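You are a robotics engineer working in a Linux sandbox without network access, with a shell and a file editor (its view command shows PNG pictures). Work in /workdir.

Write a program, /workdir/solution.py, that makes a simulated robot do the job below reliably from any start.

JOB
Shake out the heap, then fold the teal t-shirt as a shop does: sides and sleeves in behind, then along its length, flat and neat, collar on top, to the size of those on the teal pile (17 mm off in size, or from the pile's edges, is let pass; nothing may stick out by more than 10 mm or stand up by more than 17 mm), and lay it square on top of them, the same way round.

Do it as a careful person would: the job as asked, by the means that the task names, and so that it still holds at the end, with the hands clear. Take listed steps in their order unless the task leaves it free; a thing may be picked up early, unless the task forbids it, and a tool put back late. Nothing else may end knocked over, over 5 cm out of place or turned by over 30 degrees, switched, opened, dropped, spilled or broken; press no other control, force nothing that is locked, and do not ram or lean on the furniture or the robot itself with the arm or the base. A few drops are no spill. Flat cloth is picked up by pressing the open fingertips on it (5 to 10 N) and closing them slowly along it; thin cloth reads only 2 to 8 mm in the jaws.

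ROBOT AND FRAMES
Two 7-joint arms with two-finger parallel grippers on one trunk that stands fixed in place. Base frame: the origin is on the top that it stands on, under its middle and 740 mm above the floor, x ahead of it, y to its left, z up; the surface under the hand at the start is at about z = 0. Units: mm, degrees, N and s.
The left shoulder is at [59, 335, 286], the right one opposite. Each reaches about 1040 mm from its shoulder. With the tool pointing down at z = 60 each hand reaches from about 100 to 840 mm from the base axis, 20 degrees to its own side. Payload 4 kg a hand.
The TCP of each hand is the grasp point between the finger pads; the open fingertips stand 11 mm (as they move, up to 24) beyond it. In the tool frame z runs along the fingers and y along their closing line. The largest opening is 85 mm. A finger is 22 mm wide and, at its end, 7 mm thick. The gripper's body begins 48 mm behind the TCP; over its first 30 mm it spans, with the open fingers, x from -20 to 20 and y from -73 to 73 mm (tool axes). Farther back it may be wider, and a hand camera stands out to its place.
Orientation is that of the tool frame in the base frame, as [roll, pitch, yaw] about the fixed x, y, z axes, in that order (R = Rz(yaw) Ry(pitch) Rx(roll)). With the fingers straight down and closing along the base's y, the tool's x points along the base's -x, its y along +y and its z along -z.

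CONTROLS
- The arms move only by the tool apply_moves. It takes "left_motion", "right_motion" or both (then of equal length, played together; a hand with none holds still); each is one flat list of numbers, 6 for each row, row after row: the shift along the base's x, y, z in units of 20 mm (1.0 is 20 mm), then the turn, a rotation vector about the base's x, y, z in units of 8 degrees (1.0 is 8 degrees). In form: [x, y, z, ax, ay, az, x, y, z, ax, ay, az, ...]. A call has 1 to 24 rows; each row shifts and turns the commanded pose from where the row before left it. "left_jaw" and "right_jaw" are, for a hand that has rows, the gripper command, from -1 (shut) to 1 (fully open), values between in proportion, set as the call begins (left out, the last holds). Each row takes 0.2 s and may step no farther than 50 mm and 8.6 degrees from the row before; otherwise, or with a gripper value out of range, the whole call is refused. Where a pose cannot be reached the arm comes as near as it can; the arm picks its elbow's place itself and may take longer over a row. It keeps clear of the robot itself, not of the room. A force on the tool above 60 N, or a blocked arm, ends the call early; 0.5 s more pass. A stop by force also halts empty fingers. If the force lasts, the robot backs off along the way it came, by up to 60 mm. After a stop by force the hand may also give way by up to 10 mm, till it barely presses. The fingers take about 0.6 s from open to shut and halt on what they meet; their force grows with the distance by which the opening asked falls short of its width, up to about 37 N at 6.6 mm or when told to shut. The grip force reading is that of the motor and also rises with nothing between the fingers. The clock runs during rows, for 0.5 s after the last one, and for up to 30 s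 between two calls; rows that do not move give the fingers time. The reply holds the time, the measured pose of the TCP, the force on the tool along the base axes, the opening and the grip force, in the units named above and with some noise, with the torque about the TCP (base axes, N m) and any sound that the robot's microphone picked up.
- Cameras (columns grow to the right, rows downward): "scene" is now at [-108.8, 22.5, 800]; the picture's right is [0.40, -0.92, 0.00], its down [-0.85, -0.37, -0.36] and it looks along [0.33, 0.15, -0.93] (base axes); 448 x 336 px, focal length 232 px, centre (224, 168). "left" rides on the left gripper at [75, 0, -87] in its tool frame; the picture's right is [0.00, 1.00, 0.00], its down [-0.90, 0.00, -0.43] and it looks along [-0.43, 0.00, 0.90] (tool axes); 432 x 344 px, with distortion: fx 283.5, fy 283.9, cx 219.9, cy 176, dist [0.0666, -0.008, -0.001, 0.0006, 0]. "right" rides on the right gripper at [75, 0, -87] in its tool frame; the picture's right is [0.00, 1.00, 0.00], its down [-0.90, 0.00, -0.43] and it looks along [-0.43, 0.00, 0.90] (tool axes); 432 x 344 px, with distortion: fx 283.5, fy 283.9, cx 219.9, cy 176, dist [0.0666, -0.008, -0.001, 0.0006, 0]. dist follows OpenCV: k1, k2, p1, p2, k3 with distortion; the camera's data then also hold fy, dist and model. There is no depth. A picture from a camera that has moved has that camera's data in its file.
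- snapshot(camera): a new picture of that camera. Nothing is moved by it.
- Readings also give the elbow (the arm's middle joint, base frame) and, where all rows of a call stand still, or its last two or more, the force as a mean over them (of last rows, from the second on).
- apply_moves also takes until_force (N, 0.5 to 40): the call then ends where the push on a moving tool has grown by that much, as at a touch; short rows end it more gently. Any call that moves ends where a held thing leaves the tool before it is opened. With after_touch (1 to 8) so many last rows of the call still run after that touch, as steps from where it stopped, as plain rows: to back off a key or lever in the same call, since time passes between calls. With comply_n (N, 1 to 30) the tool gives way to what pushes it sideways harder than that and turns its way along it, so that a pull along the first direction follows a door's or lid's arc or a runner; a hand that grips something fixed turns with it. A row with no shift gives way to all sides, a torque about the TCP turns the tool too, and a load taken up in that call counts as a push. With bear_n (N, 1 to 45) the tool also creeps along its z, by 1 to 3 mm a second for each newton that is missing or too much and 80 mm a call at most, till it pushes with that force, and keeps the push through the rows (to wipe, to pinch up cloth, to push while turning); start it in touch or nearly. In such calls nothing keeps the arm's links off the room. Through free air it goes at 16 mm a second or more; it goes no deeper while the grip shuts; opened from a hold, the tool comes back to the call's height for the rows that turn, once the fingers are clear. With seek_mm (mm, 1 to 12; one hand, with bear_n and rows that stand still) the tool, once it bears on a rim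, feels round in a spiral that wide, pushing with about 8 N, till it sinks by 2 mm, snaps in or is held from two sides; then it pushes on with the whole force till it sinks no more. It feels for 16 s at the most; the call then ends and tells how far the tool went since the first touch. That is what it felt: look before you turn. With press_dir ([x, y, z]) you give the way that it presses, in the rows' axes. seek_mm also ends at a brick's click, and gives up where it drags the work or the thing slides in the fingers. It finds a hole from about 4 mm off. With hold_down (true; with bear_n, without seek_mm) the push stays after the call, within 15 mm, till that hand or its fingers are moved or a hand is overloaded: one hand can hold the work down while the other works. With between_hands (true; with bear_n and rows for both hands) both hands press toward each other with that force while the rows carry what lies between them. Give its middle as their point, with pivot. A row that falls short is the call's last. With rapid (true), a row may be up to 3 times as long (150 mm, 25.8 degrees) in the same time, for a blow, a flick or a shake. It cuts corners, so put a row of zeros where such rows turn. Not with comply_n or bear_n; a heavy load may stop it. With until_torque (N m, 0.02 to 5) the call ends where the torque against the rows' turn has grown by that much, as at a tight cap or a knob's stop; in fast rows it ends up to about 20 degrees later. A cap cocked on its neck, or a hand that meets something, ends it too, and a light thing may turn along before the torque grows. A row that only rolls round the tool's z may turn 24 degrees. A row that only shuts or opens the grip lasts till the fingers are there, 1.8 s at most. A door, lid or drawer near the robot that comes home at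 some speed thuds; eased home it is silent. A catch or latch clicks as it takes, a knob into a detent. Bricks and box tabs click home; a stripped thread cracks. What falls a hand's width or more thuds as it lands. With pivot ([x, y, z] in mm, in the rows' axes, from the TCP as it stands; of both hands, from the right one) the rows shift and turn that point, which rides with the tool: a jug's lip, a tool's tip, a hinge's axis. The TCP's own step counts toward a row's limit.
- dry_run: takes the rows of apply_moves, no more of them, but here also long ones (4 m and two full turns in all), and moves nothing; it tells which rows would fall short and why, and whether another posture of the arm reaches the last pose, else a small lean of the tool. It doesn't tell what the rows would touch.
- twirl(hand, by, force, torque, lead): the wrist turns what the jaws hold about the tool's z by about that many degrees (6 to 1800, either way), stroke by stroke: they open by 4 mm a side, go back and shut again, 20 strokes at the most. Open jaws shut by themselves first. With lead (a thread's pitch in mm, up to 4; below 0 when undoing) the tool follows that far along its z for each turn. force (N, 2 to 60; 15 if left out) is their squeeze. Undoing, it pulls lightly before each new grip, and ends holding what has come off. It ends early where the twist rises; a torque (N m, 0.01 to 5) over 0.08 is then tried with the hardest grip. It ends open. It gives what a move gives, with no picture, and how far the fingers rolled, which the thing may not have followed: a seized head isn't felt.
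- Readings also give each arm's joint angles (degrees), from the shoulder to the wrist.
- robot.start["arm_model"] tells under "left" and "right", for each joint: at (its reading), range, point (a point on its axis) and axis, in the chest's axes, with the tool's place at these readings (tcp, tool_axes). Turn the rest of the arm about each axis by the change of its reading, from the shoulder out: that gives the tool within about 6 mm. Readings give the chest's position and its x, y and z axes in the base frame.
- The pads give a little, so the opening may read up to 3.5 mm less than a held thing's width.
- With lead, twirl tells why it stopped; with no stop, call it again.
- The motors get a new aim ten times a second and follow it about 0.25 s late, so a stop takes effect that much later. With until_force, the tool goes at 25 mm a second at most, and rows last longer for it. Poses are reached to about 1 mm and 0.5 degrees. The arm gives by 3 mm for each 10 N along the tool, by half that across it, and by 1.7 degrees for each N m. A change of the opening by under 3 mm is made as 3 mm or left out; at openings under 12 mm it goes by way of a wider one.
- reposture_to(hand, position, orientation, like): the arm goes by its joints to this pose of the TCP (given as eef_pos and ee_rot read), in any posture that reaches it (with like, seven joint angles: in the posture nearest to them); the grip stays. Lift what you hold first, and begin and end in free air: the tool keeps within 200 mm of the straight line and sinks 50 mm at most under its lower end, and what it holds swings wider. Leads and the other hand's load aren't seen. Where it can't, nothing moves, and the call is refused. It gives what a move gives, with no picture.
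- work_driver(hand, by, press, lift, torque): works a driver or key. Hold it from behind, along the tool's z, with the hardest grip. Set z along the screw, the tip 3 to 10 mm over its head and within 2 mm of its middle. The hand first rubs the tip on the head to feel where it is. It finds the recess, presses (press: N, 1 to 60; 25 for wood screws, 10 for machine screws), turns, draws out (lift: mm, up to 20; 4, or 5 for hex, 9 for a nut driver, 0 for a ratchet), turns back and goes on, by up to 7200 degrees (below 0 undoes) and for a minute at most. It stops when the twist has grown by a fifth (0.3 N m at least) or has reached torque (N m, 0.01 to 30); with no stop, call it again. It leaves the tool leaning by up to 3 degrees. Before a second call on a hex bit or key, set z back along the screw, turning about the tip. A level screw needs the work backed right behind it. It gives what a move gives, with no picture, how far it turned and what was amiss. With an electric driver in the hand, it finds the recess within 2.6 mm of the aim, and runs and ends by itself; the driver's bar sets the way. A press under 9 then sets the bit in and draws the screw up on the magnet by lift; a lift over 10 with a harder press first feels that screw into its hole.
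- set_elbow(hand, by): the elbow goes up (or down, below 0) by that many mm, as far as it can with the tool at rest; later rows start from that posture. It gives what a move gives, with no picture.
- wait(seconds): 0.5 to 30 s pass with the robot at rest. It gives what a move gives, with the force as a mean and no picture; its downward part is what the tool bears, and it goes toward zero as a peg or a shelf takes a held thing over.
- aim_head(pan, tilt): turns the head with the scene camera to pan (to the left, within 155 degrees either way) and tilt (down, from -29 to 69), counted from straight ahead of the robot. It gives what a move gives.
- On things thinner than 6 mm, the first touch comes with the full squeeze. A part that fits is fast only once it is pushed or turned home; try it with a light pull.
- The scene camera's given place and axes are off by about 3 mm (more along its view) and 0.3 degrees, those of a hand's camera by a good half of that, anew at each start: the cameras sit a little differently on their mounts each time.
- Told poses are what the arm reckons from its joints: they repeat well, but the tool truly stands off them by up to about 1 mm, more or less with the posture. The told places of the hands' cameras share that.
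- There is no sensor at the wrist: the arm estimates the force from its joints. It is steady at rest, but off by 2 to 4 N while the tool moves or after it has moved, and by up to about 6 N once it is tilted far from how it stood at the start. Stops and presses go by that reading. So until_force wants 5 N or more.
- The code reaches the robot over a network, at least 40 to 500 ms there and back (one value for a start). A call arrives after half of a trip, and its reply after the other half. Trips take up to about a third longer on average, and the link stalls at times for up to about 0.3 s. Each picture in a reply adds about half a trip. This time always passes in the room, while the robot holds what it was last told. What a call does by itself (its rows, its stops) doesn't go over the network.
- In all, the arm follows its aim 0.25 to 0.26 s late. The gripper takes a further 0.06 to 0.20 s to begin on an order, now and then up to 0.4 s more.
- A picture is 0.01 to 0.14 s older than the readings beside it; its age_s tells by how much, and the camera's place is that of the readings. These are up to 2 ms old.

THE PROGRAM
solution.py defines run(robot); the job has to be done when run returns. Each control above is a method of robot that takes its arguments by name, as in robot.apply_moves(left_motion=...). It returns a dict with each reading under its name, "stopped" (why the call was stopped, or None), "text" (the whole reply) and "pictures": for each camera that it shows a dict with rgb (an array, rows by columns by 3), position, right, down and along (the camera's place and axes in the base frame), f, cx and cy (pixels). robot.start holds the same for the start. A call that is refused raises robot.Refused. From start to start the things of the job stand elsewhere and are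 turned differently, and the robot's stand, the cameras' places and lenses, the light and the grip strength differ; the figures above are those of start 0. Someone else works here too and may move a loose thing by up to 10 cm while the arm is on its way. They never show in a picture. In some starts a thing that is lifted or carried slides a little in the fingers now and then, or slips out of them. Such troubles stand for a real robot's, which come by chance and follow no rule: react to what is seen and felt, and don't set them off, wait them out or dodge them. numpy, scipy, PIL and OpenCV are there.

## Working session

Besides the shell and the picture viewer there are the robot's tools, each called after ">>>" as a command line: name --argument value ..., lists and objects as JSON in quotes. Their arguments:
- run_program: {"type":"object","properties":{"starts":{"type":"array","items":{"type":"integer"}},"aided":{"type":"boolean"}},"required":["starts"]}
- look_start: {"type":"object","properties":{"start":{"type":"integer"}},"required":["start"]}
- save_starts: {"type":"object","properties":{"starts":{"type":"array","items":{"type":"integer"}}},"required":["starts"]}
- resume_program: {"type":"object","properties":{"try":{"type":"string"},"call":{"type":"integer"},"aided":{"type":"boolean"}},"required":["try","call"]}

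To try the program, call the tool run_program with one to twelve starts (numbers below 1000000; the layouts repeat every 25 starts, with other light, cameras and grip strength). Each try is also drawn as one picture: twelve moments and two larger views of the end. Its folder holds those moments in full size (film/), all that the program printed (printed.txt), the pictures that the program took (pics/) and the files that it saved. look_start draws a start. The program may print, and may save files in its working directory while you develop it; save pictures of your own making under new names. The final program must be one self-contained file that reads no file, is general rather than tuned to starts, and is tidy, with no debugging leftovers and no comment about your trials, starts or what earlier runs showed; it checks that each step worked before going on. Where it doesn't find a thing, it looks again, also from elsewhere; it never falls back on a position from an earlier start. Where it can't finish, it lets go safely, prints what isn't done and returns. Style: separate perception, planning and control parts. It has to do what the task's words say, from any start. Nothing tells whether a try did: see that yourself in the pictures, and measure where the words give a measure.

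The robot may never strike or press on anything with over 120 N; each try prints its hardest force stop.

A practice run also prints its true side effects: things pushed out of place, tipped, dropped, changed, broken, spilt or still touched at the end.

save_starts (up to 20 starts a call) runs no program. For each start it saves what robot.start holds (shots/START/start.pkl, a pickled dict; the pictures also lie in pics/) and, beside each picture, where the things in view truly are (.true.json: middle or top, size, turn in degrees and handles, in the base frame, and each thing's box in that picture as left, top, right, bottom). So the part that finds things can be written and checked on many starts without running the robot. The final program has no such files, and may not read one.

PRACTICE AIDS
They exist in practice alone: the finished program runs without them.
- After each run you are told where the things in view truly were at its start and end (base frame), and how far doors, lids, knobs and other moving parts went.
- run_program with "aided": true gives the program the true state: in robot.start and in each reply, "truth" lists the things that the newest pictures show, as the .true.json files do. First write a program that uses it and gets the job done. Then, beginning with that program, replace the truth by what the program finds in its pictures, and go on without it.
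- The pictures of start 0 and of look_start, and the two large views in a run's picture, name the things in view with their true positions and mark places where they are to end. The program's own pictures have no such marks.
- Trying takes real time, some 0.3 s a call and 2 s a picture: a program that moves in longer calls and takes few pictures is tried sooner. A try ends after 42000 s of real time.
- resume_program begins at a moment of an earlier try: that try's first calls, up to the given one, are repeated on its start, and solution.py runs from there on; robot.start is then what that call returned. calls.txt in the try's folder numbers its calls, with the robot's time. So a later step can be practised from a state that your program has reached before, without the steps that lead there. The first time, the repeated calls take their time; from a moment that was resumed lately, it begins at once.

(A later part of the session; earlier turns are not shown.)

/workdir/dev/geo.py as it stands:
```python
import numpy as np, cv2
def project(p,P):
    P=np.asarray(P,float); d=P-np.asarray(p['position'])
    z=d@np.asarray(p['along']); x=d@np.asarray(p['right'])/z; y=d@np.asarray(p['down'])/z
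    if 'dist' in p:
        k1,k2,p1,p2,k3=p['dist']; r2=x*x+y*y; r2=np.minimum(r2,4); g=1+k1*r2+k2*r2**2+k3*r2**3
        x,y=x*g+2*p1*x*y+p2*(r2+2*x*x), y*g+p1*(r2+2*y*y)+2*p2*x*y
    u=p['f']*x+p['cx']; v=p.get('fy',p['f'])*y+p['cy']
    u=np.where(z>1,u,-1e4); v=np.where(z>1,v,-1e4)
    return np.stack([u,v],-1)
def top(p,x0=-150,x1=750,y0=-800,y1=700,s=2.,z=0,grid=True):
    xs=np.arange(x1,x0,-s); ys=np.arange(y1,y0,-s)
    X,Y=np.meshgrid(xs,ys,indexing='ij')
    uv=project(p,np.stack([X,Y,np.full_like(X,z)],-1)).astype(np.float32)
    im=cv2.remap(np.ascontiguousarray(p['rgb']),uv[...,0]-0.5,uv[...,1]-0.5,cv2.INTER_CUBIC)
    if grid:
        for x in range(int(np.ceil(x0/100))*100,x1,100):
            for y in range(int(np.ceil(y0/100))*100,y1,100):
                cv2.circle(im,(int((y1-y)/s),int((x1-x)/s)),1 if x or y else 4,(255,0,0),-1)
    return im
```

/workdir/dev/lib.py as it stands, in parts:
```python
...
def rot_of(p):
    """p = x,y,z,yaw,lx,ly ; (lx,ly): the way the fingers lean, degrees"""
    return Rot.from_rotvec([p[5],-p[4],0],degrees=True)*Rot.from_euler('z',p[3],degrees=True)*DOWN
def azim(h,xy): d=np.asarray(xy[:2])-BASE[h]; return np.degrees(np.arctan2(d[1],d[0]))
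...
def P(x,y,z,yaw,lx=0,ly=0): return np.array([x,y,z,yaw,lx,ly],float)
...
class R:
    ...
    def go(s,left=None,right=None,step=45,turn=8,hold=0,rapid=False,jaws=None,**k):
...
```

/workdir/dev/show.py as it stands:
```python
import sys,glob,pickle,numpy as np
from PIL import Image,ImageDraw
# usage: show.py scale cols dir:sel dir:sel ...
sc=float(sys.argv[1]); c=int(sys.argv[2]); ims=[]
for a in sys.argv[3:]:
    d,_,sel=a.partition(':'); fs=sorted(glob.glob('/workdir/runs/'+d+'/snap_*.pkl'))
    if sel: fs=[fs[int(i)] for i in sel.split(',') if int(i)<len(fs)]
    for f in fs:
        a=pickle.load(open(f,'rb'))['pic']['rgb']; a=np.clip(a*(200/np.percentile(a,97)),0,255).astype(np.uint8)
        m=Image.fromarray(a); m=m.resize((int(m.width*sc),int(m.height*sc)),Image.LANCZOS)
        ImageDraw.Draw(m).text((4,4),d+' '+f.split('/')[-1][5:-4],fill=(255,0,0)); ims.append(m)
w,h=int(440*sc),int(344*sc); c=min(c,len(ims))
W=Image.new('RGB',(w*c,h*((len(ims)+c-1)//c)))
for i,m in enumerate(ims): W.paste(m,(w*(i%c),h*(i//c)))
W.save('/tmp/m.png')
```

View /tmp/m.png

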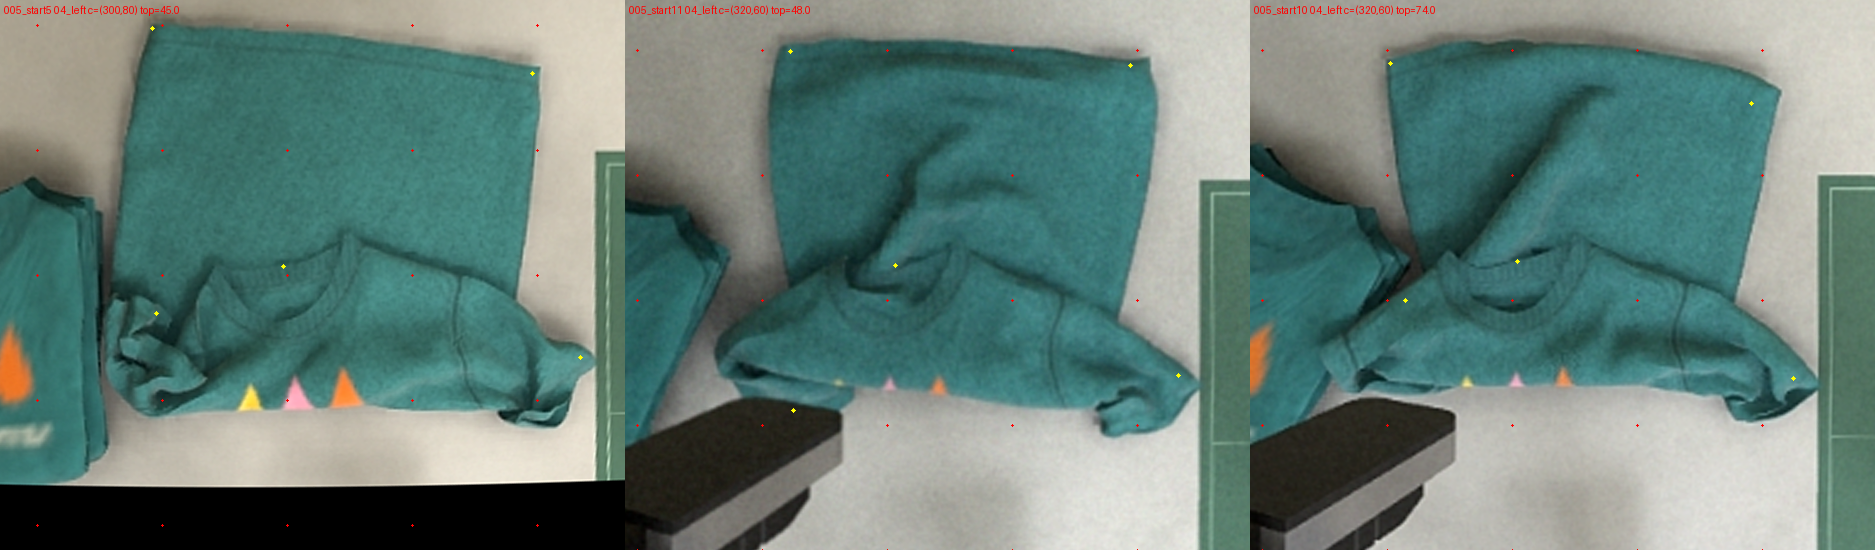

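```bash
cd /workdir; cat > /tmp/c.py <<'E'
import sys;sys.path.insert(0,'dev')
from geo import *
import pickle,json,glob
def at(p,P,r=2):
    u,v=project(p,np.array(P,float)).astype(int); 
    if not(r<=u<p['rgb'].shape[1]-r and r<=v<p['rgb'].shape[0]-r): return None
    return p['rgb'][v-r:v+r+1,u-r:u+r+1].reshape(-1,3).mean(0)
for i in range(15):
    d=pickle.load(open(f'shots/{i}/start.pkl','rb')); p=d['pictures']['scene']
    T=json.load(open(f'shots/{i}/pics/000_scene.true.json'))['things']
    h=[t for t in T if t['name']=='teal t-shirt'][0]['centre']; du=([t['centre'] for t in T if t['name']=='yellow duster']+[[440,-420,20]])[0]
    w=at(p,[520,h[1],0],4); o=[]
    for n,q in(('tee',h),('mat',[300,du[1]+190,0]),('dus',du),('wall',[650,h[1],100])):
        c=at(p,q)/w; o.append(f"{n} G={c[1]:.2f} r/g={c[0]/c[1]:.2f} b/g={c[2]/c[1]:.2f}")
    print(i,w.round(),' | '.join(o))
E
python3 /tmp/c.py; python3 -c "
import pickle
for i in (0,1,7):
    d=pickle.load(open(f'shots/{i}/start.pkl','rb'))
    print({c:(p['f'],p.get('dist')) for c,p in d['pictures'].items()})
"
```

```text
0 [172. 166. 159.] tee G=0.76 r/g=0.51 b/g=1.07 | mat G=0.68 r/g=0.71 b/g=0.91 | dus G=1.05 r/g=1.18 b/g=0.39 | wall G=0.93 r/g=1.06 b/g=0.82
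1 [167. 159. 152.] tee G=0.64 r/g=0.51 b/g=1.08 | mat G=0.66 r/g=0.71 b/g=0.90 | dus G=0.95 r/g=1.20 b/g=0.36 | wall G=0.89 r/g=1.05 b/g=0.81
2 [131. 124. 112.] tee G=0.82 r/g=0.51 b/g=1.08 | mat G=0.60 r/g=0.69 b/g=0.89 | dus G=1.07 r/g=1.20 b/g=0.38 | wall G=0.88 r/g=1.06 b/g=0.82
3 [164. 159. 143.] tee G=0.57 r/g=0.52 b/g=1.07 | mat G=0.68 r/g=0.71 b/g=0.90 | dus G=1.02 r/g=1.20 b/g=0.36 | wall G=0.93 r/g=1.07 b/g=0.80
4 [181. 177. 163.] tee G=0.77 r/g=0.53 b/g=1.07 | mat G=0.59 r/g=0.71 b/g=0.88 | dus G=1.05 r/g=0.99 b/g=1.01 | wall G=0.88 r/g=1.06 b/g=0.80
5 [136. 132. 118.] tee G=0.77 r/g=0.51 b/g=1.07 | mat G=0.67 r/g=0.70 b/g=0.89 | dus G=0.95 r/g=1.21 b/g=0.38 | wall G=0.93 r/g=1.06 b/g=0.80
6 [131. 128. 125.] tee G=0.80 r/g=0.50 b/g=1.10 | mat G=0.69 r/g=0.71 b/g=0.89 | dus G=1.04 r/g=1.20 b/g=0.36 | wall G=0.88 r/g=1.05 b/g=0.81
7 [134. 126. 110.] tee G=0.92 r/g=0.50 b/g=1.09 | mat G=0.68 r/g=0.69 b/g=0.91 | dus G=1.22 r/g=1.17 b/g=0.51 | wall G=1.08 r/g=1.05 b/g=0.81
8 [144. 140. 132.] tee G=0.71 r/g=0.52 b/g=1.09 | mat G=0.65 r/g=0.70 b/g=0.90 | dus G=1.00 r/g=1.20 b/g=0.36 | wall G=0.87 r/g=1.05 b/g=0.81
9 [152. 151. 143.] tee G=0.69 r/g=0.51 b/g=1.09 | mat G=0.67 r/g=0.70 b/g=0.90 | dus G=1.01 r/g=1.20 b/g=0.38 | wall G=0.90 r/g=1.06 b/g=0.82
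10 [174. 169. 159.] tee G=0.83 r/g=0.52 b/g=1.08 | mat G=0.67 r/g=0.71 b/g=0.89 | dus G=1.04 r/g=1.19 b/g=0.41 | wall G=0.93 r/g=1.06 b/g=0.83
11 [131. 126. 118.] tee G=0.80 r/g=0.53 b/g=1.07 | mat G=0.66 r/g=0.70 b/g=0.89 | dus G=1.04 r/g=1.22 b/g=0.38 | wall G=0.92 r/g=1.07 b/g=0.79
12 [124. 124. 124.] tee G=0.69 r/g=0.52 b/g=1.08 | mat G=0.69 r/g=0.69 b/g=0.90 | dus G=1.11 r/g=1.21 b/g=0.39 | wall G=0.96 r/g=1.06 b/g=0.80
13 [148. 149. 147.] tee G=0.59 r/g=0.50 b/g=1.10 | mat G=0.68 r/g=0.70 b/g=0.90 | dus G=1.00 r/g=1.21 b/g=0.36 | wall G=0.97 r/g=1.05 b/g=0.83
14 [135. 136. 132.] tee G=0.62 r/g=0.51 b/g=1.08 | mat G=0.64 r/g=0.70 b/g=0.90 | dus G=0.93 r/g=1.22 b/g=0.34 | wall G=0.96 r/g=1.05 b/g=0.79
{'scene': (231.7, None), 'right': (283.5, array([ 0.0666, -0.008 , -0.001 ,  0.0006,  0.    ])), 'left': (283.5, array([ 0.0666, -0.008 , -0.001 ,  0.0006,  0.    ]))}
{'scene': (200.9, None), 'right': (283.5, array([ 0.0666, -0.008 , -0.001 ,  0.0006,  0.    ])), 'left': (283.5, array([ 0.0666, -0.008 , -0.001 ,  0.0006,  0.    ]))}
{'scene': (182.9, None), 'right': (283.5, array([ 0.0666, -0.008 , -0.001 ,  0.0006,  0.    ])), 'left': (283.5, array([ 0.0666, -0.008 , -0.001 ,  0.0006,  0.    ]))}
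```

```bash
cd /workdir; cat > dev/e4.py <<'E'
def dry(r,**W):
    mo={}
    for h,w in W.items():
        q=[r.cmd[h]]
        for t in w:
            a=q[-1]; c=max(1,int(np.ceil(abs(t[3]-a[3])/100))) if len(W)==1 else 3
            q+=[a+(t-a)*(i+1)/c for i in range(c)]
        mo[h+'_motion']=[float(v) for u,w in zip(q,q[1:]) for v in np.r_[(w-u)[:3]/20,(rot_of(w)*rot_of(u).inv()).as_rotvec(degrees=True)/8]]
    t=time.time()
    try: rep=r.r.dry_run(**mo)
    except r.r.Refused as e: return 'REFUSED '+str(e)
    return f"{time.time()-t:.1f}s "+str({k:v for k,v in rep.items() if k!='pictures'})
def run(robot):
    sys.stdout=open('log.txt','w',buffering=1)
    r=R(robot)
    r.go(left=P(380,200,300,90),right=P(380,-200,300,-90),rapid=True)
    for (x,y,lean) in [(172,258,25),(172,258,32),(179,391,25),(165,300,32),(100,170,20),(75,135,15),(220,330,20)]:
        a=azim('left',(x,y)); u=-np.array([np.cos(np.radians(a)),np.sin(np.radians(a))])
        for rel in (10,90,180,270):
            c=np.r_[x,y,100]-24*np.r_[u*np.sin(np.radians(lean)),0]
            w=[P(*(c+[*(-u*100),120]),a+rel,*(u*lean)),P(c[0],c[1],26,a+rel,*(u*lean))]
            print((x,y,lean,rel),dry(r,left=w)[:420])
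    for yl,yr in((90,-270),(270,-270),(90,-90),(270,-90)):
      for yc in (0,135,-215):
        for ly in (0,25*np.sign(yc))[:1+(yc!=0)]:
            w=lambda s,y:[P(500,yc+s*80,200,y),P(570,yc+s*80,30,y),P(370,yc+s*80,220,y,0,ly),P(170,yc+s*80,40,y,0,ly)]
            print('hem',yl,yr,yc,ly,dry(r,left=w(1,yl),right=w(-1,yr))[:420])
E
cat dev/lib.py dev/e4.py > solution.py
```

```text
(no output)
```

>>> run_program --starts '[7]'

```text
start 7: the program ran to its end; ended at 8 s after 49 calls; force stops 0; side effects: none; picture: runs/006_start7/film.png
truly, at the start (base frame, mm): teal t-shirt middle [219.0, -14.0, 32.0], its own corners (two of the hem, then the upper outer ends) [[148.0, -50.0, 1.0], [211.0, -14.0, 1.0], [304.0, -85.0, 1.0], [138.0, 34.0, 1.0]], the middle of its top edge [305.0, -2.0, 5.0], 20% lying open; yellow duster middle [440.0, -520.0, 20.0], its own corners [[502.0, -512.0, 1.0], [578.0, -575.0, 17.0], [341.0, -624.0, 2.0], [389.0, -429.0, 1.0]], 27% lying open; folded teal t-shirt middle [237.0, 169.0, 52.0], turned -101.0 degrees; folded teal t-shirt middle [246.0, 158.0, 31.0], turned -100.0 degrees; folded teal t-shirt middle [241.0, 166.0, 10.0], turned -103.0 degrees
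truly, at the end (base frame, mm): teal t-shirt middle [219.0, -14.0, 32.0], its own corners (two of the hem, then the upper outer ends) [[148.0, -50.0, 1.0], [211.0, -14.0, 1.0], [304.0, -85.0, 1.0], [138.0, 34.0, 1.0]], the middle of its top edge [305.0, -2.0, 5.0], 20% lying open; folded teal t-shirt middle [237.0, 169.0, 52.0], turned -101.0 degrees; folded teal t-shirt middle [246.0, 158.0, 31.0], turned -100.0 degrees; folded teal t-shirt middle [241.0, 166.0, 10.0], turned -103.0 degrees; yellow duster middle [440.0, -520.0, 20.0], its own corners [[502.0, -512.0, 1.0], [578.0, -575.0, 17.0], [341.0, -624.0, 2.0], [389.0, -429.0, 1.0]], 27% lying open
```

```bash
cd /workdir; cat runs/006_start7/log.txt | cut -c1-330; tail -1 runs/006_start7/calls.txt
```

```text
[1] apply t=4.0 real=8 L[380.3, 200.3, 300.0] F[-1, -1, -1] w85.3 q7=69 | R[380.5, -200.0, 300.2] F[0, 1, -1] w85.3 q7=37 
(172, 258, 25, 10) 0.3s {'stopped': None, 'text': 'every row is in reach', 'every row is in reach': ''}
(172, 258, 25, 90) 0.3s {'stopped': None, 'text': 'every row is in reach', 'every row is in reach': ''}
(172, 258, 25, 180) 0.2s {'stopped': None, 'text': 'every row is in reach', 'every row is in reach': ''}
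(172, 258, 25, 270) 0.3s {'stopped': None, 'text': 'every row is in reach', 'every row is in reach': ''}
(172, 258, 32, 10) 0.2s {'stopped': None, 'text': 'every row is in reach', 'every row is in reach': ''}
(172, 258, 32, 90) 0.3s {'stopped': None, 'text': 'every row is in reach', 'every row is in reach': ''}
(172, 258, 32, 180) 0.2s {'stopped': None, 'text': 'every row is in reach', 'every row is in reach': ''}
(172, 258, 32, 270) 0.2s {'stopped': None, 'text': 'every row is in reach', 'every row is in reach': ''}
(179, 391, 25, 10) 0.2s {'stopped': None, 'text': 'every row is in reach', 'every row is in reach': ''}
(179, 391, 25, 90) 0.2s {'stopped': None, 'text': 'every row is in reach', 'every row is in reach': ''}
(179, 391, 25, 180) 0.2s {'stopped': None, 'text': 'every row is in reach', 'every row is in reach': ''}
(179, 391, 25, 270) 0.3s {'stopped': None, 'text': 'every row is in reach', 'every row is in reach': ''}
(165, 300, 32, 10) 0.3s {'stopped': None, 'text': 'every row is in reach', 'every row is in reach': ''}
(165, 300, 32, 90) 0.2s {'stopped': None, 'text': 'every row is in reach', 'every row is in reach': ''}
(165, 300, 32, 180) 0.5s {'stopped': None, 'text': 'every row is in reach', 'every row is in reach': ''}
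(165, 300, 32, 270) 0.3s {'stopped': None, 'text': 'every row is in reach', 'every row is in reach': ''}
(100, 170, 20, 10) 0.2s {'stopped': None, 'text': 'every row is in reach', 'every row is in reach': ''}
(100, 170, 20, 90) 0.2s {'stopped': None, 'text': 'every row is in reach', 'every row is in reach': ''}
(100, 170, 20, 180) 0.2s {'stopped': None, 'text': 'every row is in reach', 'every row is in reach': ''}
(100, 170, 20, 270) 0.3s {'stopped': None, 'text': 'every row is in reach', 'every row is in reach': ''}
(75, 135, 15, 10) 0.3s {'stopped': None, 'text': 'every row is in reach', 'every row is in reach': ''}
(75, 135, 15, 90) 0.2s {'stopped': None, 'text': 'every row is in reach', 'every row is in reach': ''}
(75, 135, 15, 180) 0.3s {'stopped': None, 'text': 'every row is in reach', 'every row is in reach': ''}
(75, 135, 15, 270) 0.3s {'stopped': None, 'text': 'every row is in reach', 'every row is in reach': ''}
(220, 330, 20, 10) 0.2s {'stopped': None, 'text': 'every row is in reach', 'every row is in reach': ''}
(220, 330, 20, 90) 0.2s {'stopped': None, 'text': 'every row is in reach', 'every row is in reach': ''}
(220, 330, 20, 180) 0.3s {'stopped': None, 'text': 'every row is in reach', 'every row is in reach': ''}
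(220, 330, 20, 270) 0.2s {'stopped': None, 'text': 'every row is in reach', 'every row is in reach': ''}
hem 90 -270 0 0 0.3s {'stopped': None, 'text': 'every row is in reach', 'every row is in reach': ''}
hem 90 -270 135 0 1.1s {'stopped': None, 'text': 'left hand would fall short: row 12 (row 12: joint 4 at its end (1 is at the shoulder); short by 87.0 mm and 0.0 degrees; no clear posture reaches the last pose from here; it does with the tool turned by [11.0, 11.0, 0.0] degrees about the base axes)', 'left hand would fall short'
hem 90 -270 135 25 0.4s {'stopped': None, 'text': 'every row is in reach', 'every row is in reach': ''}
hem 90 -270 -215 0 1.2s {'stopped': None, 'text': 'right hand would fall short: row 11, 12 (row 11: joint 4 at its end (1 is at the shoulder); short by 20.0 mm and 0.0 degrees; no clear posture reaches the last pose from here; it does with the tool turned by [-21.0, 21.0, 0.0] degrees about the base axes)', 'right hand would fal
hem 90 -270 -215 -25 1.3s {'stopped': None, 'text': 'right hand would fall short: row 12 (row 12: joint 4, 7 at its end (1 is at the shoulder); short by 62.0 mm and 0.0 degrees; no clear posture reaches the last pose from here; it does with the tool turned by [-15.0, 0.0, 0.0] degrees about the base axes)', 'right hand would fal
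hem 270 -270 0 0 0.4s {'stopped': None, 'text': 'every row is in reach', 'every row is in reach': ''}
hem 270 -270 135 0 2.0s {'stopped': None, 'text': 'left hand would fall short: row 12 (row 12: joint 4 at its end (1 is at the shoulder); short by 87.0 mm and 0.0 degrees; no clear posture reaches the last pose from here; it does with the tool turned by [11.0, 11.0, 0.0] degrees about the base axes)', 'left hand would fall short
hem 270 -270 135 25 0.4s {'stopped': None, 'text': 'every row is in reach', 'every row is in reach': ''}
hem 270 -270 -215 0 1.7s {'stopped': None, 'text': 'right hand would fall short: row 11, 12 (row 11: joint 4 at its end (1 is at the shoulder); short by 20.0 mm and 0.0 degrees; no clear posture reaches the last pose from here; it does with the tool turned by [-21.0, 21.0, 0.0] degrees about the base axes)', 'right hand would fa
hem 270 -270 -215 -25 2.1s {'stopped': None, 'text': 'right hand would fall short: row 12 (row 12: joint 4, 7 at its end (1 is at the shoulder); short by 62.0 mm and 0.0 degrees; no clear posture reaches the last pose from here; it does with the tool turned by [-15.0, 0.0, 0.0] degrees about the base axes)', 'right hand would fa
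hem 90 -90 0 0 0.5s {'stopped': None, 'text': 'every row is in reach', 'every row is in reach': ''}
hem 90 -90 135 0 1.0s {'stopped': None, 'text': 'left hand would fall short: row 12 (row 12: joint 4 at its end (1 is at the shoulder); short by 87.0 mm and 0.0 degrees; no clear posture reaches the last pose from here; it does with the tool turned by [11.0, 11.0, 0.0] degrees about the base axes)', 'left hand would fall short':
hem 90 -90 135 25 0.4s {'stopped': None, 'text': 'every row is in reach', 'every row is in reach': ''}
hem 90 -90 -215 0 1.1s {'stopped': None, 'text': 'right hand would fall short: row 11, 12 (row 11: joint 4 at its end (1 is at the shoulder); short by 15.0 mm and 0.0 degrees; no clear posture reaches the last pose from here; it does with the tool turned by [0.0, 30.0, 0.0] degrees about the base axes)', 'right hand would fall s
hem 90 -90 -215 -25 1.1s {'stopped': None, 'text': 'right hand would fall short: row 12 (row 12: joint 4 at its end (1 is at the shoulder); short by 55.0 mm and 0.0 degrees; no clear posture reaches the last pose from here; it does with the tool turned by [0.0, 14.0, -6.0] degrees about the base axes)', 'right hand would fall sh
hem 270 -90 0 0 0.3s {'stopped': None, 'text': 'every row is in reach', 'every row is in reach': ''}
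hem 270 -90 135 0 1.5s {'stopped': None, 'text': 'left hand would fall short: row 12 (row 12: joint 4 at its end (1 is at the shoulder); short by 87.0 mm and 0.0 degrees; no clear posture reaches the last pose from here; it does with the tool turned by [11.0, 11.0, 0.0] degrees about the base axes)', 'left hand would fall short'
hem 270 -90 135 25 0.5s {'stopped': None, 'text': 'every row is in reach', 'every row is in reach': ''}
hem 270 -90 -215 0 1.4s {'stopped': None, 'text': 'right hand would fall short: row 11, 12 (row 11: joint 4 at its end (1 is at the shoulder); short by 15.0 mm and 0.0 degrees; no clear posture reaches the last pose from here; it does with the tool turned by [0.0, 30.0, 0.0] degrees about the base axes)', 'right hand would fall 
hem 270 -90 -215 -25 1.3s {'stopped': None, 'text': 'right hand would fall short: row 12 (row 12: joint 4 at its end (1 is at the shoulder); short by 55.0 mm and 0.0 degrees; no clear posture reaches the last pose from here; it does with the tool turned by [0.0, 14.0, -6.0] degrees about the base axes)', 'right hand would fall s
49 7.8 s dry_run
```

```bash
mkdir -p /workdir/dev/src; cd /workdir; cat > dev/src/a_head.py <<'E'
"""Shake out a heaped t-shirt, fold it as a shop does and lay it on the pile.

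Lengths are in mm and angles in degrees, in the robot's base frame.
"""
import itertools
from dataclasses import dataclass

import cv2
import numpy as np
from scipy import ndimage
from scipy.spatial.transform import Rotation

HANDS = ("left", "right")
SIDE = {"left": 1, "right": -1}
OTHER = {"left": "right", "right": "left"}
SHOULDER = {"left": np.array([60.0, 330.0, 286.0]), "right": np.array([60.0, -330.0, 286.0])}
WRIST_TO_TCP = 310.0
CAMERA_ON_TOOL = np.array([75.0, 0.0, -87.0])
CAMERA_TILT = 25.5
WIDE_OPEN = 85.0


class Setback(Exception):
    """A step did not give what it should."""


def unit(v):
    v = np.asarray(v, float)
    return v / max(np.linalg.norm(v), 1e-9)


def heading(angle):
    return np.array([np.cos(np.radians(angle)), np.sin(np.radians(angle))])


def bearing(v):
    return float(np.degrees(np.arctan2(v[1], v[0])))


def left_of(v):
    return np.array([-v[1], v[0]])


def wrap(angle):
    return (angle + 180.0) % 360.0 - 180.0


def distance(a, b):
    return float(np.linalg.norm(np.asarray(a, float) - b))


# A pose is [x, y, z, yaw, lean_x, lean_y]. The yaw is counted on through full
# turns, and the lean is the way in which the fingers point off the vertical.
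FINGERS_DOWN = Rotation.from_euler("xyz", [180, 0, 180], degrees=True)


def pose(xy, z, yaw, lean=(0.0, 0.0)):
    return np.array([xy[0], xy[1], z, yaw, lean[0], lean[1]], float)


def leaning(lean):
    return Rotation.from_rotvec([lean[1], -lean[0], 0.0], degrees=True)


def rotation_of(p):
    return leaning(p[4:]) * Rotation.from_euler("z", p[3], degrees=True) * FINGERS_DOWN


def shifted(p, xy=(0.0, 0.0), z=0.0):
    return p + np.array([xy[0], xy[1], z, 0.0, 0.0, 0.0])


def wrist_of(p):
    return p[:3] - WRIST_TO_TCP * leaning(p[4:]).apply([0.0, 0.0, -1.0])
E
cat > dev/src/d_control.py <<'E'


# --------------------------------------------------------------------------
# Control
# --------------------------------------------------------------------------

class Arms:
    """Moves the hands through poses and keeps track of what was commanded."""

    def __init__(self, robot):
        self.robot = robot
        self.state = robot.start
        self.aim = {}
        self.jaws = {}
        for hand in HANDS:
            self.adopt_measured(hand)

    def position(self, hand):
        return np.array(self.state[hand + "_eef_pos"], float)

    def force(self, hand):
        return np.array(self.state[hand + "_force"], float)

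    def width(self, hand):
        return float(self.state[hand + "_grip_width"])

    def adopt_measured(self, hand):
        turn = Rotation.from_euler("xyz", self.state[hand + "_ee_rot"], degrees=True)
        fingers = turn.apply([0.0, 0.0, 1.0])
        lean = unit(fingers[:2]) * np.degrees(np.arccos(np.clip(-fingers[2], -1, 1)))
        yaw = (leaning(lean).inv() * turn * FINGERS_DOWN.inv()).as_rotvec(degrees=True)[2]
        place = self.position(hand)
        roll = self.state[hand + "_joint angles"][6]
        near = azimuth(hand, place) + SIDE[hand] * (180.0 - roll)
        self.aim[hand] = pose(place, place[2], near + wrap(yaw - near), lean)

    def call(self, control, **arguments):
        reply = getattr(self.robot, control)(**arguments)
        if "left_eef_pos" in reply:
            self.state = reply
        return reply

    def sample(self, ways, step, turn):
        """Cuts the ways of both hands into rows that are played together."""
        ways = {hand: np.vstack([self.aim[hand], way]) for hand, way in ways.items()}
        counts = 1
        for way in ways.values():
            d = np.diff(way, axis=0)
            need = np.maximum(np.linalg.norm(d[:, :3], axis=1) / step,
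                              (np.abs(d[:, 3]) + np.hypot(d[:, 4], d[:, 5])) / turn)
            counts = np.maximum(counts, np.ceil(need - 1e-6).astype(int))
        return {hand: [way[0]] + [a + (b - a) * (i + 1) / n
                                  for a, b, n in zip(way, way[1:], counts) for i in range(n)]
                for hand, way in ways.items()}

    @staticmethod
    def rows(poses):
        flat = []
        for a, b in zip(poses, poses[1:]):
            turn = (rotation_of(b) * rotation_of(a).inv()).as_rotvec(degrees=True)
            flat += [float(v) for v in np.r_[(b - a)[:3] / 20.0, turn / 8.0]]
        return flat

    def can(self, ways):
        """Whether the arms reach every pose of these ways."""
        samples = self.sample(ways, 400.0, 100.0)
        try:
            reply = self.call("dry_run", **{h + "_motion": self.rows(p[:25]) for h, p in samples.items()})
        except self.robot.Refused:
            return False
        return "short" not in reply["text"]

    def move(self, ways, step=45.0, rapid=False, jaws=None, **options):
        """Plays the ways; returns None, or why they were not completed."""
        if rapid:
            options["rapid"] = True
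        samples = self.sample(ways, step, 24.0 if rapid else 8.0)
        for hand, opening in (jaws or {}).items():
            options[hand + "_jaw"] = float(np.clip(2.0 * opening / WIDE_OPEN - 1.0, -1, 1))
            self.jaws[hand] = opening
        count = len(next(iter(samples.values()))) - 1
        for first in range(0, count, 24):
            part = {hand: poses[first:first + 25] for hand, poses in samples.items()}
            reply = self.call("apply_moves", **{h + "_motion": self.rows(p) for h, p in part.items()}, **options)
            self.aim.update({hand: poses[-1].copy() for hand, poses in part.items()})
            trouble = reply["stopped"] or ("out of reach" if "out of reach" in reply["text"] else None)
            if trouble or "bear_n" in options:
                for hand in ways:
                    self.adopt_measured(hand)
            if trouble:
                return trouble
        return None

    def travel(self, ways, jaws=None):
        return self.move(ways, step=110.0, rapid=True, jaws=jaws)

    def set_jaws(self, jaws, **options):
        return self.move({hand: self.aim[hand] for hand in jaws}, jaws=jaws, **options)

    def view(self, camera):
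        picture = self.call("snapshot", camera=camera)["pictures"][camera]
        return View(picture, camera, self.state)
E
cat > dev/src/c_plan.py <<'E'


# --------------------------------------------------------------------------
# Planning
# --------------------------------------------------------------------------

def azimuth(hand, xy):
    return bearing(np.asarray(xy[:2]) - SHOULDER[hand][:2])


def in_roll_range(hand, xy, yaw):
    """The same yaw, counted so that it lies within the range of the wrist's roll."""
    out = azimuth(hand, xy)
    return out + SIDE[hand] * ((SIDE[hand] * (yaw - out)) % 360.0)


def camera_pose(hand, xy, height, yaw=None, tilt=0.0):
    """The pose that puts the hand's camera over xy, looking down or tilted by so much."""
    yaw = azimuth(hand, xy) + 180.0 if yaw is None else yaw
    p = pose(xy, height, in_roll_range(hand, xy, yaw), heading(yaw) * (tilt - CAMERA_TILT))
    p[:3] -= rotation_of(p).apply(CAMERA_ON_TOOL)
    return p
E
cat > dev/src/b_see.py <<'E'


class View:
    def __init__(self, picture, camera, state):
        pass
E
cat > dev/hook.py <<'E'


# ---- development hooks ----
import os, sys, time, pickle
def which(): return int(os.getcwd().split('start')[-1].split('_')[0])
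class DEV: n=0; shots=0; truth=[]; tee=None; log=None; pile=None; tag=''
def log(*a):
    if DEV.log is None: DEV.log=open('log.txt','a',buffering=1)
    print(*[np.round(x,1).tolist() if isinstance(x,np.ndarray) else x for x in a],file=DEV.log)
_call=Arms.call
def _logged(s,name,**k):
    t=time.time(); rep=_call(s,name,**k); DEV.n+=1; L=s.state
    if rep.get('truth'):
        DEV.truth=rep['truth']
        for q in DEV.truth:
            if q['name']=='teal t-shirt': DEV.tee=q
    if name=='snapshot':
        cam=k['camera']
        pickle.dump({'pic':rep['pictures'][cam],'cam':cam,'truth':rep.get('truth'),'state':{a:v for a,v in L.items() if a not in('pictures','text')}},open(f'snap_{DEV.shots:03d}_{cam}{DEV.tag}.pkl','wb'))
        q=DEV.tee if rep.get('truth') else None
        log(f'   [{DEV.n}] snap{DEV.shots}',cam,DEV.tag,*([] if not q else [np.array(q['own_corners']+[q['neck']]).astype(int).tolist(),'top',q['top_z'],'open',q['lies_open']])); DEV.shots+=1
    elif name=='dry_run':
        if 'short' in rep['text']: log(f'   [{DEV.n}] dry',rep['text'][:170])
    else:
        f=lambda h:f"{np.round(L[h+'_eef_pos']).astype(int).tolist()} F{np.round(L[h+'_force']).astype(int).tolist()} w{L[h+'_grip_width']} q7={L[h+'_joint angles'][6]:.0f}"
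        extra=[l[:200] for l in rep.get('text','').split('\n') if not l.startswith(('time','left_','right_','chest','head','left joints','right joints','pictures'))]
        log(f"[{DEV.n}] t={L['time']:.1f} r={time.time()-t:.0f} L{f('left')} | R{f('right')}",*(['  !',extra] if extra else []))
    return rep
Arms.call=_logged
def truth_of(T,name): return [t for t in T if t['name']==name]
E
cat > dev/build.sh <<'E'
#!/bin/bash
cd /workdir; if [ -n "$1" ]; then cat dev/src/*.py dev/hook.py "$@" > solution.py; else cat dev/src/*.py > solution.py; fi; python3 -c "import solution" && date
E
chmod +x dev/build.sh
cat > dev/e5.py <<'E'
def run(robot):
    a=Arms(robot); T=robot.start['truth']
    heap=np.array(truth_of(T,'teal t-shirt')[0]['centre'][:2]); pile=np.array(truth_of(T,'folded teal t-shirt')[0]['centre'][:2])
    a.call('aim_head',pan=0,tilt=69)
    for l,r in (((330,480),(300,40)),((300,230),(330,-280))):
        a.travel({'left':camera_pose('left',l,560),'right':camera_pose('right',r,560)})
        a.view('left'); a.view('right'); a.view('scene')
    for xy,h in ((pile,430),(pile+[120,0],430),(heap+[130,100],450),(heap+[-30,110],450),(heap+[100,-120],450)):
        xy=np.array([max(xy[0],170),xy[1]])
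        a.travel({'left':camera_pose('left',xy,h)}); a.view('left')
E
dev/build.sh dev/e5.py
```

```text
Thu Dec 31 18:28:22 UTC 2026
```

>>> run_program --starts '[0,1,3,4,6,7,10,12,13,14]' --aided true

```text
start 0: the program ran to its end; ended at 15 s after 19 calls; force stops 0; side effects: none; picture: runs/007_start0/film.png
truly, at the start (base frame, mm): teal t-shirt middle [160.0, 76.0, 32.0], its own corners (two of the hem, then the upper outer ends) [[89.0, 40.0, 1.0], [152.0, 76.0, 1.0], [245.0, 5.0, 1.0], [79.0, 124.0, 1.0]], the middle of its top edge [246.0, 88.0, 5.0], 21% lying open; folded teal t-shirt middle [261.0, 286.0, 52.0], turned -73.0 degrees; folded teal t-shirt middle [273.0, 288.0, 31.0], turned -72.0 degrees; folded teal t-shirt middle [265.0, 293.0, 10.0], turned -75.0 degrees; yellow duster middle [440.0, -420.0, 20.0], its own corners [[502.0, -412.0, 1.0], [578.0, -475.0, 17.0], [341.0, -525.0, 2.0], [389.0, -329.0, 1.0]], 27% lying open
truly, at the end (base frame, mm): teal t-shirt middle [160.0, 76.0, 32.0], its own corners (two of the hem, then the upper outer ends) [[89.0, 40.0, 1.0], [152.0, 76.0, 1.0], [245.0, 5.0, 1.0], [79.0, 124.0, 1.0]], the middle of its top edge [246.0, 88.0, 5.0], 21% lying open; folded teal t-shirt middle [261.0, 286.0, 52.0], turned -73.0 degrees; folded teal t-shirt middle [273.0, 288.0, 31.0], turned -72.0 degrees

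start 1: the program ran to its end; ended at 18 s after 19 calls; force stops 0; side effects: none; picture: runs/007_start1/film.png
truly, at the start (base frame, mm): teal t-shirt middle [221.0, 181.0, 32.0], its own corners (two of the hem, then the upper outer ends) [[142.0, 186.0, 1.0], [215.0, 185.0, 1.0], [258.0, 77.0, 1.0], [176.0, 264.0, 1.0]], the middle of its top edge [302.0, 148.0, 5.0], 21% lying open; folded teal t-shirt middle [231.0, 576.0, 52.0], turned -97.0 degrees; folded teal t-shirt middle [240.0, 569.0, 31.0], turned -95.0 degrees; folded teal t-shirt middle [235.0, 573.0, 10.0], turned -98.0 degrees; yellow duster middle [440.0, -220.0, 20.0], its own corners [[502.0, -212.0, 1.0], [578.0, -275.0, 17.0], [341.0, -324.0, 2.0], [389.0, -129.0, 1.0]], 27% lying open
truly, at the end (base frame, mm): teal t-shirt middle [221.0, 181.0, 32.0], its own corners (two of the hem, then the upper outer ends) [[142.0, 186.0, 1.0], [215.0, 185.0, 1.0], [258.0, 77.0, 1.0], [176.0, 264.0, 1.0]], the middle of its top edge [302.0, 148.0, 5.0], 21% lying open

start 3: the program ran to its end; ended at 23 s after 19 calls; force stops 0; side effects: none; picture: runs/007_start3/film.png
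truly, at the start (base frame, mm): teal t-shirt middle [235.0, 314.0, 32.0], its own corners (two of the hem, then the upper outer ends) [[156.0, 309.0, 1.0], [228.0, 318.0, 1.0], [285.0, 216.0, 1.0], [179.0, 391.0, 1.0]], the middle of its top edge [319.0, 292.0, 5.0], 20% lying open; folded teal t-shirt middle [267.0, 587.0, 52.0], turned -86.0 degrees; folded teal t-shirt middle [280.0, 590.0, 31.0], turned -84.0 degrees; folded teal t-shirt middle [273.0, 593.0, 10.0], turned -87.0 degrees; yellow duster middle [440.0, -170.0, 20.0], its own corners [[502.0, -162.0, 1.0], [578.0, -225.0, 17.0], [341.0, -275.0, 2.0], [389.0, -79.0, 1.0]], 27% lying open
truly, at the end (base frame, mm): teal t-shirt middle [235.0, 314.0, 32.0], its own corners (two of the hem, then the upper outer ends) [[156.0, 309.0, 1.0], [228.0, 318.0, 1.0], [285.0, 216.0, 1.0], [179.0, 391.0, 1.0]], the middle of its top edge [319.0, 292.0, 5.0], 20% lying open

start 4: the program ran to its end; ended at 13 s after 19 calls; force stops 0; side effects: none; picture: runs/007_start4/film.png
truly, at the start (base frame, mm): teal t-shirt middle [151.0, 168.0, 32.0], its own corners (two of the hem, then the upper outer ends) [[74.0, 147.0, 1.0], [144.0, 170.0, 1.0], [219.0, 81.0, 1.0], [82.0, 232.0, 1.0]], the middle of its top edge [238.0, 162.0, 5.0], 21% lying open; folded teal t-shirt middle [293.0, 353.0, 52.0], turned -99.0 degrees; folded teal t-shirt middle [303.0, 344.0, 31.0], turned -98.0 degrees; folded teal t-shirt middle [297.0, 349.0, 10.0], turned -101.0 degrees
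truly, at the end (base frame, mm): teal t-shirt middle [151.0, 168.0, 32.0], its own corners (two of the hem, then the upper outer ends) [[74.0, 147.0, 1.0], [144.0, 170.0, 1.0], [219.0, 81.0, 1.0], [82.0, 232.0, 1.0]], the middle of its top edge [238.0, 162.0, 5.0], 21% lying open; folded teal t-shirt middle [293.0, 353.0, 52.0], turned -99.0 degrees; folded teal t-shirt middle [303.0, 344.0, 31.0], turned -98.0 degrees; folded teal t-shirt middle [297.0, 349.0, 10.0], turned -101.0 degrees

start 6: the program ran to its end; ended at 16 s after 19 calls; force stops 0; side effects: none; picture: runs/007_start6/film.png
truly, at the start (base frame, mm): teal t-shirt middle [243.0, 221.0, 32.0], its own corners (two of the hem, then the upper outer ends) [[169.0, 193.0, 1.0], [236.0, 222.0, 1.0], [319.0, 141.0, 1.0], [168.0, 278.0, 1.0]], the middle of its top edge [330.0, 223.0, 5.0], 21% lying open; yellow duster middle [440.0, -220.0, 20.0], its own corners [[502.0, -212.0, 1.0], [578.0, -275.0, 17.0], [341.0, -325.0, 2.0], [389.0, -129.0, 1.0]], 27% lying open; folded teal t-shirt middle [135.0, 564.0, 52.0], turned -75.0 degrees; folded teal t-shirt middle [147.0, 567.0, 31.0], turned -73.0 degrees; folded teal t-shirt middle [140.0, 572.0, 10.0], turned -76.0 degrees
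truly, at the end (base frame, mm): teal t-shirt middle [243.0, 221.0, 32.0], its own corners (two of the hem, then the upper outer ends) [[169.0, 193.0, 1.0], [236.0, 222.0, 1.0], [319.0, 141.0, 1.0], [168.0, 278.0, 1.0]], the middle of its top edge [330.0, 223.0, 5.0], 21% lying open

start 7: the program ran to its end; ended at 17 s after 19 calls; force stops 0; side effects: none; picture: runs/007_start7/film.png
truly, at the start (base frame, mm): teal t-shirt middle [219.0, -14.0, 32.0], its own corners (two of the hem, then the upper outer ends) [[148.0, -50.0, 1.0], [211.0, -14.0, 1.0], [304.0, -85.0, 1.0], [138.0, 34.0, 1.0]], the middle of its top edge [305.0, -2.0, 5.0], 20% lying open; yellow duster middle [440.0, -520.0, 20.0], its own corners [[502.0, -512.0, 1.0], [578.0, -575.0, 17.0], [341.0, -624.0, 2.0], [389.0, -429.0, 1.0]], 27% lying open; folded teal t-shirt middle [237.0, 169.0, 52.0], turned -101.0 degrees; folded teal t-shirt middle [246.0, 158.0, 31.0], turned -100.0 degrees; folded teal t-shirt middle [241.0, 166.0, 10.0], turned -103.0 degrees
truly, at the end (base frame, mm): teal t-shirt middle [219.0, -14.0, 32.0], its own corners (two of the hem, then the upper outer ends) [[148.0, -50.0, 1.0], [211.0, -14.0, 1.0], [304.0, -85.0, 1.0], [138.0, 34.0, 1.0]], the middle of its top edge [305.0, -2.0, 5.0], 20% lying open; folded teal t-shirt middle [237.0, 169.0, 52.0], turned -101.0 degrees; folded teal t-shirt middle [246.0, 158.0, 31.0], turned -100.0 degrees; folded teal t-shirt middle [241.0, 166.0, 10.0], turned -103.0 degrees

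start 10: the program ran to its end; ended at 16 s after 19 calls; force stops 0; side effects: none; picture: runs/007_start10/film.png
truly, at the start (base frame, mm): teal t-shirt middle [221.0, 47.0, 32.0], its own corners (two of the hem, then the upper outer ends) [[144.0, 27.0, 1.0], [214.0, 49.0, 1.0], [288.0, -41.0, 1.0], [153.0, 112.0, 1.0]], the middle of its top edge [308.0, 40.0, 5.0], 21% lying open; folded teal t-shirt middle [294.0, 278.0, 52.0], turned -114.0 degrees; folded teal t-shirt middle [301.0, 274.0, 31.0], turned -113.0 degrees; yellow duster middle [440.0, -420.0, 20.0], its own corners [[502.0, -412.0, 1.0], [578.0, -475.0, 17.0], [341.0, -525.0, 2.0], [389.0, -329.0, 1.0]], 27% lying open; folded teal t-shirt middle [297.0, 283.0, 10.0], turned -116.0 degrees
truly, at the end (base frame, mm): teal t-shirt middle [221.0, 47.0, 32.0], its own corners (two of the hem, then the upper outer ends) [[144.0, 27.0, 1.0], [214.0, 49.0, 1.0], [288.0, -41.0, 1.0], [153.0, 112.0, 1.0]], the middle of its top edge [308.0, 40.0, 5.0], 21% lying open; folded teal t-shirt middle [294.0, 278.0, 52.0], turned -114.0 degrees; folded teal t-shirt middle [301.0, 274.0, 31.0], turned -113.0 degrees

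start 12: the program ran to its end; ended at 17 s after 19 calls; force stops 0; side effects: none; picture: runs/007_start12/film.png
truly, at the start (base frame, mm): teal t-shirt middle [154.0, 80.0, 32.0], its own corners (two of the hem, then the upper outer ends) [[74.0, 81.0, 1.0], [147.0, 84.0, 1.0], [196.0, -22.0, 1.0], [105.0, 161.0, 1.0]], the middle of its top edge [236.0, 51.0, 5.0], 21% lying open; folded teal t-shirt middle [291.0, 313.0, 52.0], turned -103.0 degrees; folded teal t-shirt middle [300.0, 302.0, 31.0], turned -102.0 degrees; folded teal t-shirt middle [295.0, 311.0, 10.0], turned -104.0 degrees; yellow duster middle [440.0, -420.0, 20.0], its own corners [[502.0, -412.0, 1.0], [578.0, -475.0, 17.0], [341.0, -525.0, 2.0], [389.0, -329.0, 1.0]], 27% lying open
truly, at the end (base frame, mm): teal t-shirt middle [154.0, 80.0, 32.0], its own corners (two of the hem, then the upper outer ends) [[74.0, 81.0, 1.0], [147.0, 84.0, 1.0], [196.0, -22.0, 1.0], [105.0, 161.0, 1.0]], the middle of its top edge [236.0, 51.0, 5.0], 21% lying open; folded teal t-shirt middle [291.0, 313.0, 52.0], turned -103.0 degrees; folded teal t-shirt middle [300.0, 302.0, 31.0], turned -102.0 degrees

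start 13: the program ran to its end; ended at 13 s after 19 calls; force stops 0; side effects: none; picture: runs/007_start13/film.png
truly, at the start (base frame, mm): teal t-shirt middle [246.0, 279.0, 32.0], its own corners (two of the hem, then the upper outer ends) [[170.0, 302.0, 1.0], [241.0, 284.0, 1.0], [258.0, 169.0, 1.0], [222.0, 370.0, 1.0]], the middle of its top edge [317.0, 227.0, 5.0], 21% lying open; yellow duster middle [440.0, -220.0, 20.0], its own corners [[502.0, -212.0, 1.0], [578.0, -275.0, 17.0], [341.0, -325.0, 2.0], [389.0, -129.0, 1.0]], 27% lying open; folded teal t-shirt middle [125.0, 548.0, 52.0], turned -71.0 degrees
truly, at the end (base frame, mm): teal t-shirt middle [246.0, 279.0, 32.0], its own corners (two of the hem, then the upper outer ends) [[170.0, 302.0, 1.0], [241.0, 284.0, 1.0], [258.0, 169.0, 1.0], [222.0, 370.0, 1.0]], the middle of its top edge [317.0, 227.0, 5.0], 21% lying open

start 14: the program ran to its end; ended at 13 s after 19 calls; force stops 0; side effects: none; picture: runs/007_start14/film.png
truly, at the start (base frame, mm): teal t-shirt middle [254.0, 244.0, 32.0], its own corners (two of the hem, then the upper outer ends) [[179.0, 272.0, 1.0], [249.0, 250.0, 1.0], [259.0, 134.0, 1.0], [235.0, 337.0, 1.0]], the middle of its top edge [321.0, 189.0, 5.0], 21% lying open; folded teal t-shirt middle [229.0, 592.0, 52.0], turned -59.0 degrees; folded teal t-shirt middle [238.0, 591.0, 31.0], turned -58.0 degrees; yellow duster middle [440.0, -170.0, 20.0], its own corners [[502.0, -162.0, 1.0], [578.0, -225.0, 17.0], [341.0, -274.0, 2.0], [389.0, -79.0, 1.0]], 27% lying open; folded teal t-shirt middle [231.0, 592.0, 10.0], turned -61.0 degrees
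truly, at the end (base frame, mm): teal t-shirt middle [254.0, 244.0, 32.0], its own corners (two of the hem, then the upper outer ends) [[179.0, 272.0, 1.0], [249.0, 250.0, 1.0], [259.0, 134.0, 1.0], [235.0, 337.0, 1.0]], the middle of its top edge [321.0, 189.0, 5.0], 21% lying open
```

```bash
cd /workdir; grep -h '!' runs/007_*/log.txt | cut -c1-330; grep -v snap runs/007_start13/log.txt; python3 dev/show.py 0.68 6 007_start13:0,1,3,4,6,8 007_start7:0,1,3,4,6,9 007_start4:0,2,3,6,9,10 007_start0:0,1,5,6,8,9
```

```text
[1] t=1.3 r=3 L[414, 471, 363] F[0, 0, 0] w85.0 q7=-141 | R[376, 3, 369] F[0, 1, 0] w85.0 q7=134
[2] t=4.5 r=6 L[304, 466, 450] F[1, -1, -1] w85.0 q7=-56 | R[284, 14, 449] F[2, -2, 1] w85.0 q7=1
[6] t=6.2 r=3 L[272, 242, 449] F[1, 3, -1] w85.0 q7=-41 | R[300, -286, 449] F[5, -1, 4] w85.0 q7=-16
[10] t=8.2 r=3 L[155, 521, 318] F[1, -1, 0] w85.0 q7=-86 | R[300, -286, 449] F[3, 0, 4] w85.0 q7=-16
[12] t=9.1 r=1 L[226, 525, 318] F[-1, -1, 0] w85.0 q7=-78 | R[300, -286, 449] F[2, -1, 4] w85.0 q7=-16
[14] t=10.3 r=2 L[346, 375, 339] F[-1, 2, -2] w85.0 q7=-60 | R[300, -286, 449] F[2, -1, 3] w85.0 q7=-16
[16] t=11.5 r=2 L[188, 379, 339] F[3, -1, 0] w85.0 q7=-78 | R[300, -286, 449] F[1, -2, 3] w85.0 q7=-16
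[18] t=13.0 r=2 L[320, 175, 339] F[0, 0, -1] w85.0 q7=-39 | R[300, -286, 449] F[1, -1, 1] w85.0 q7=-16
```

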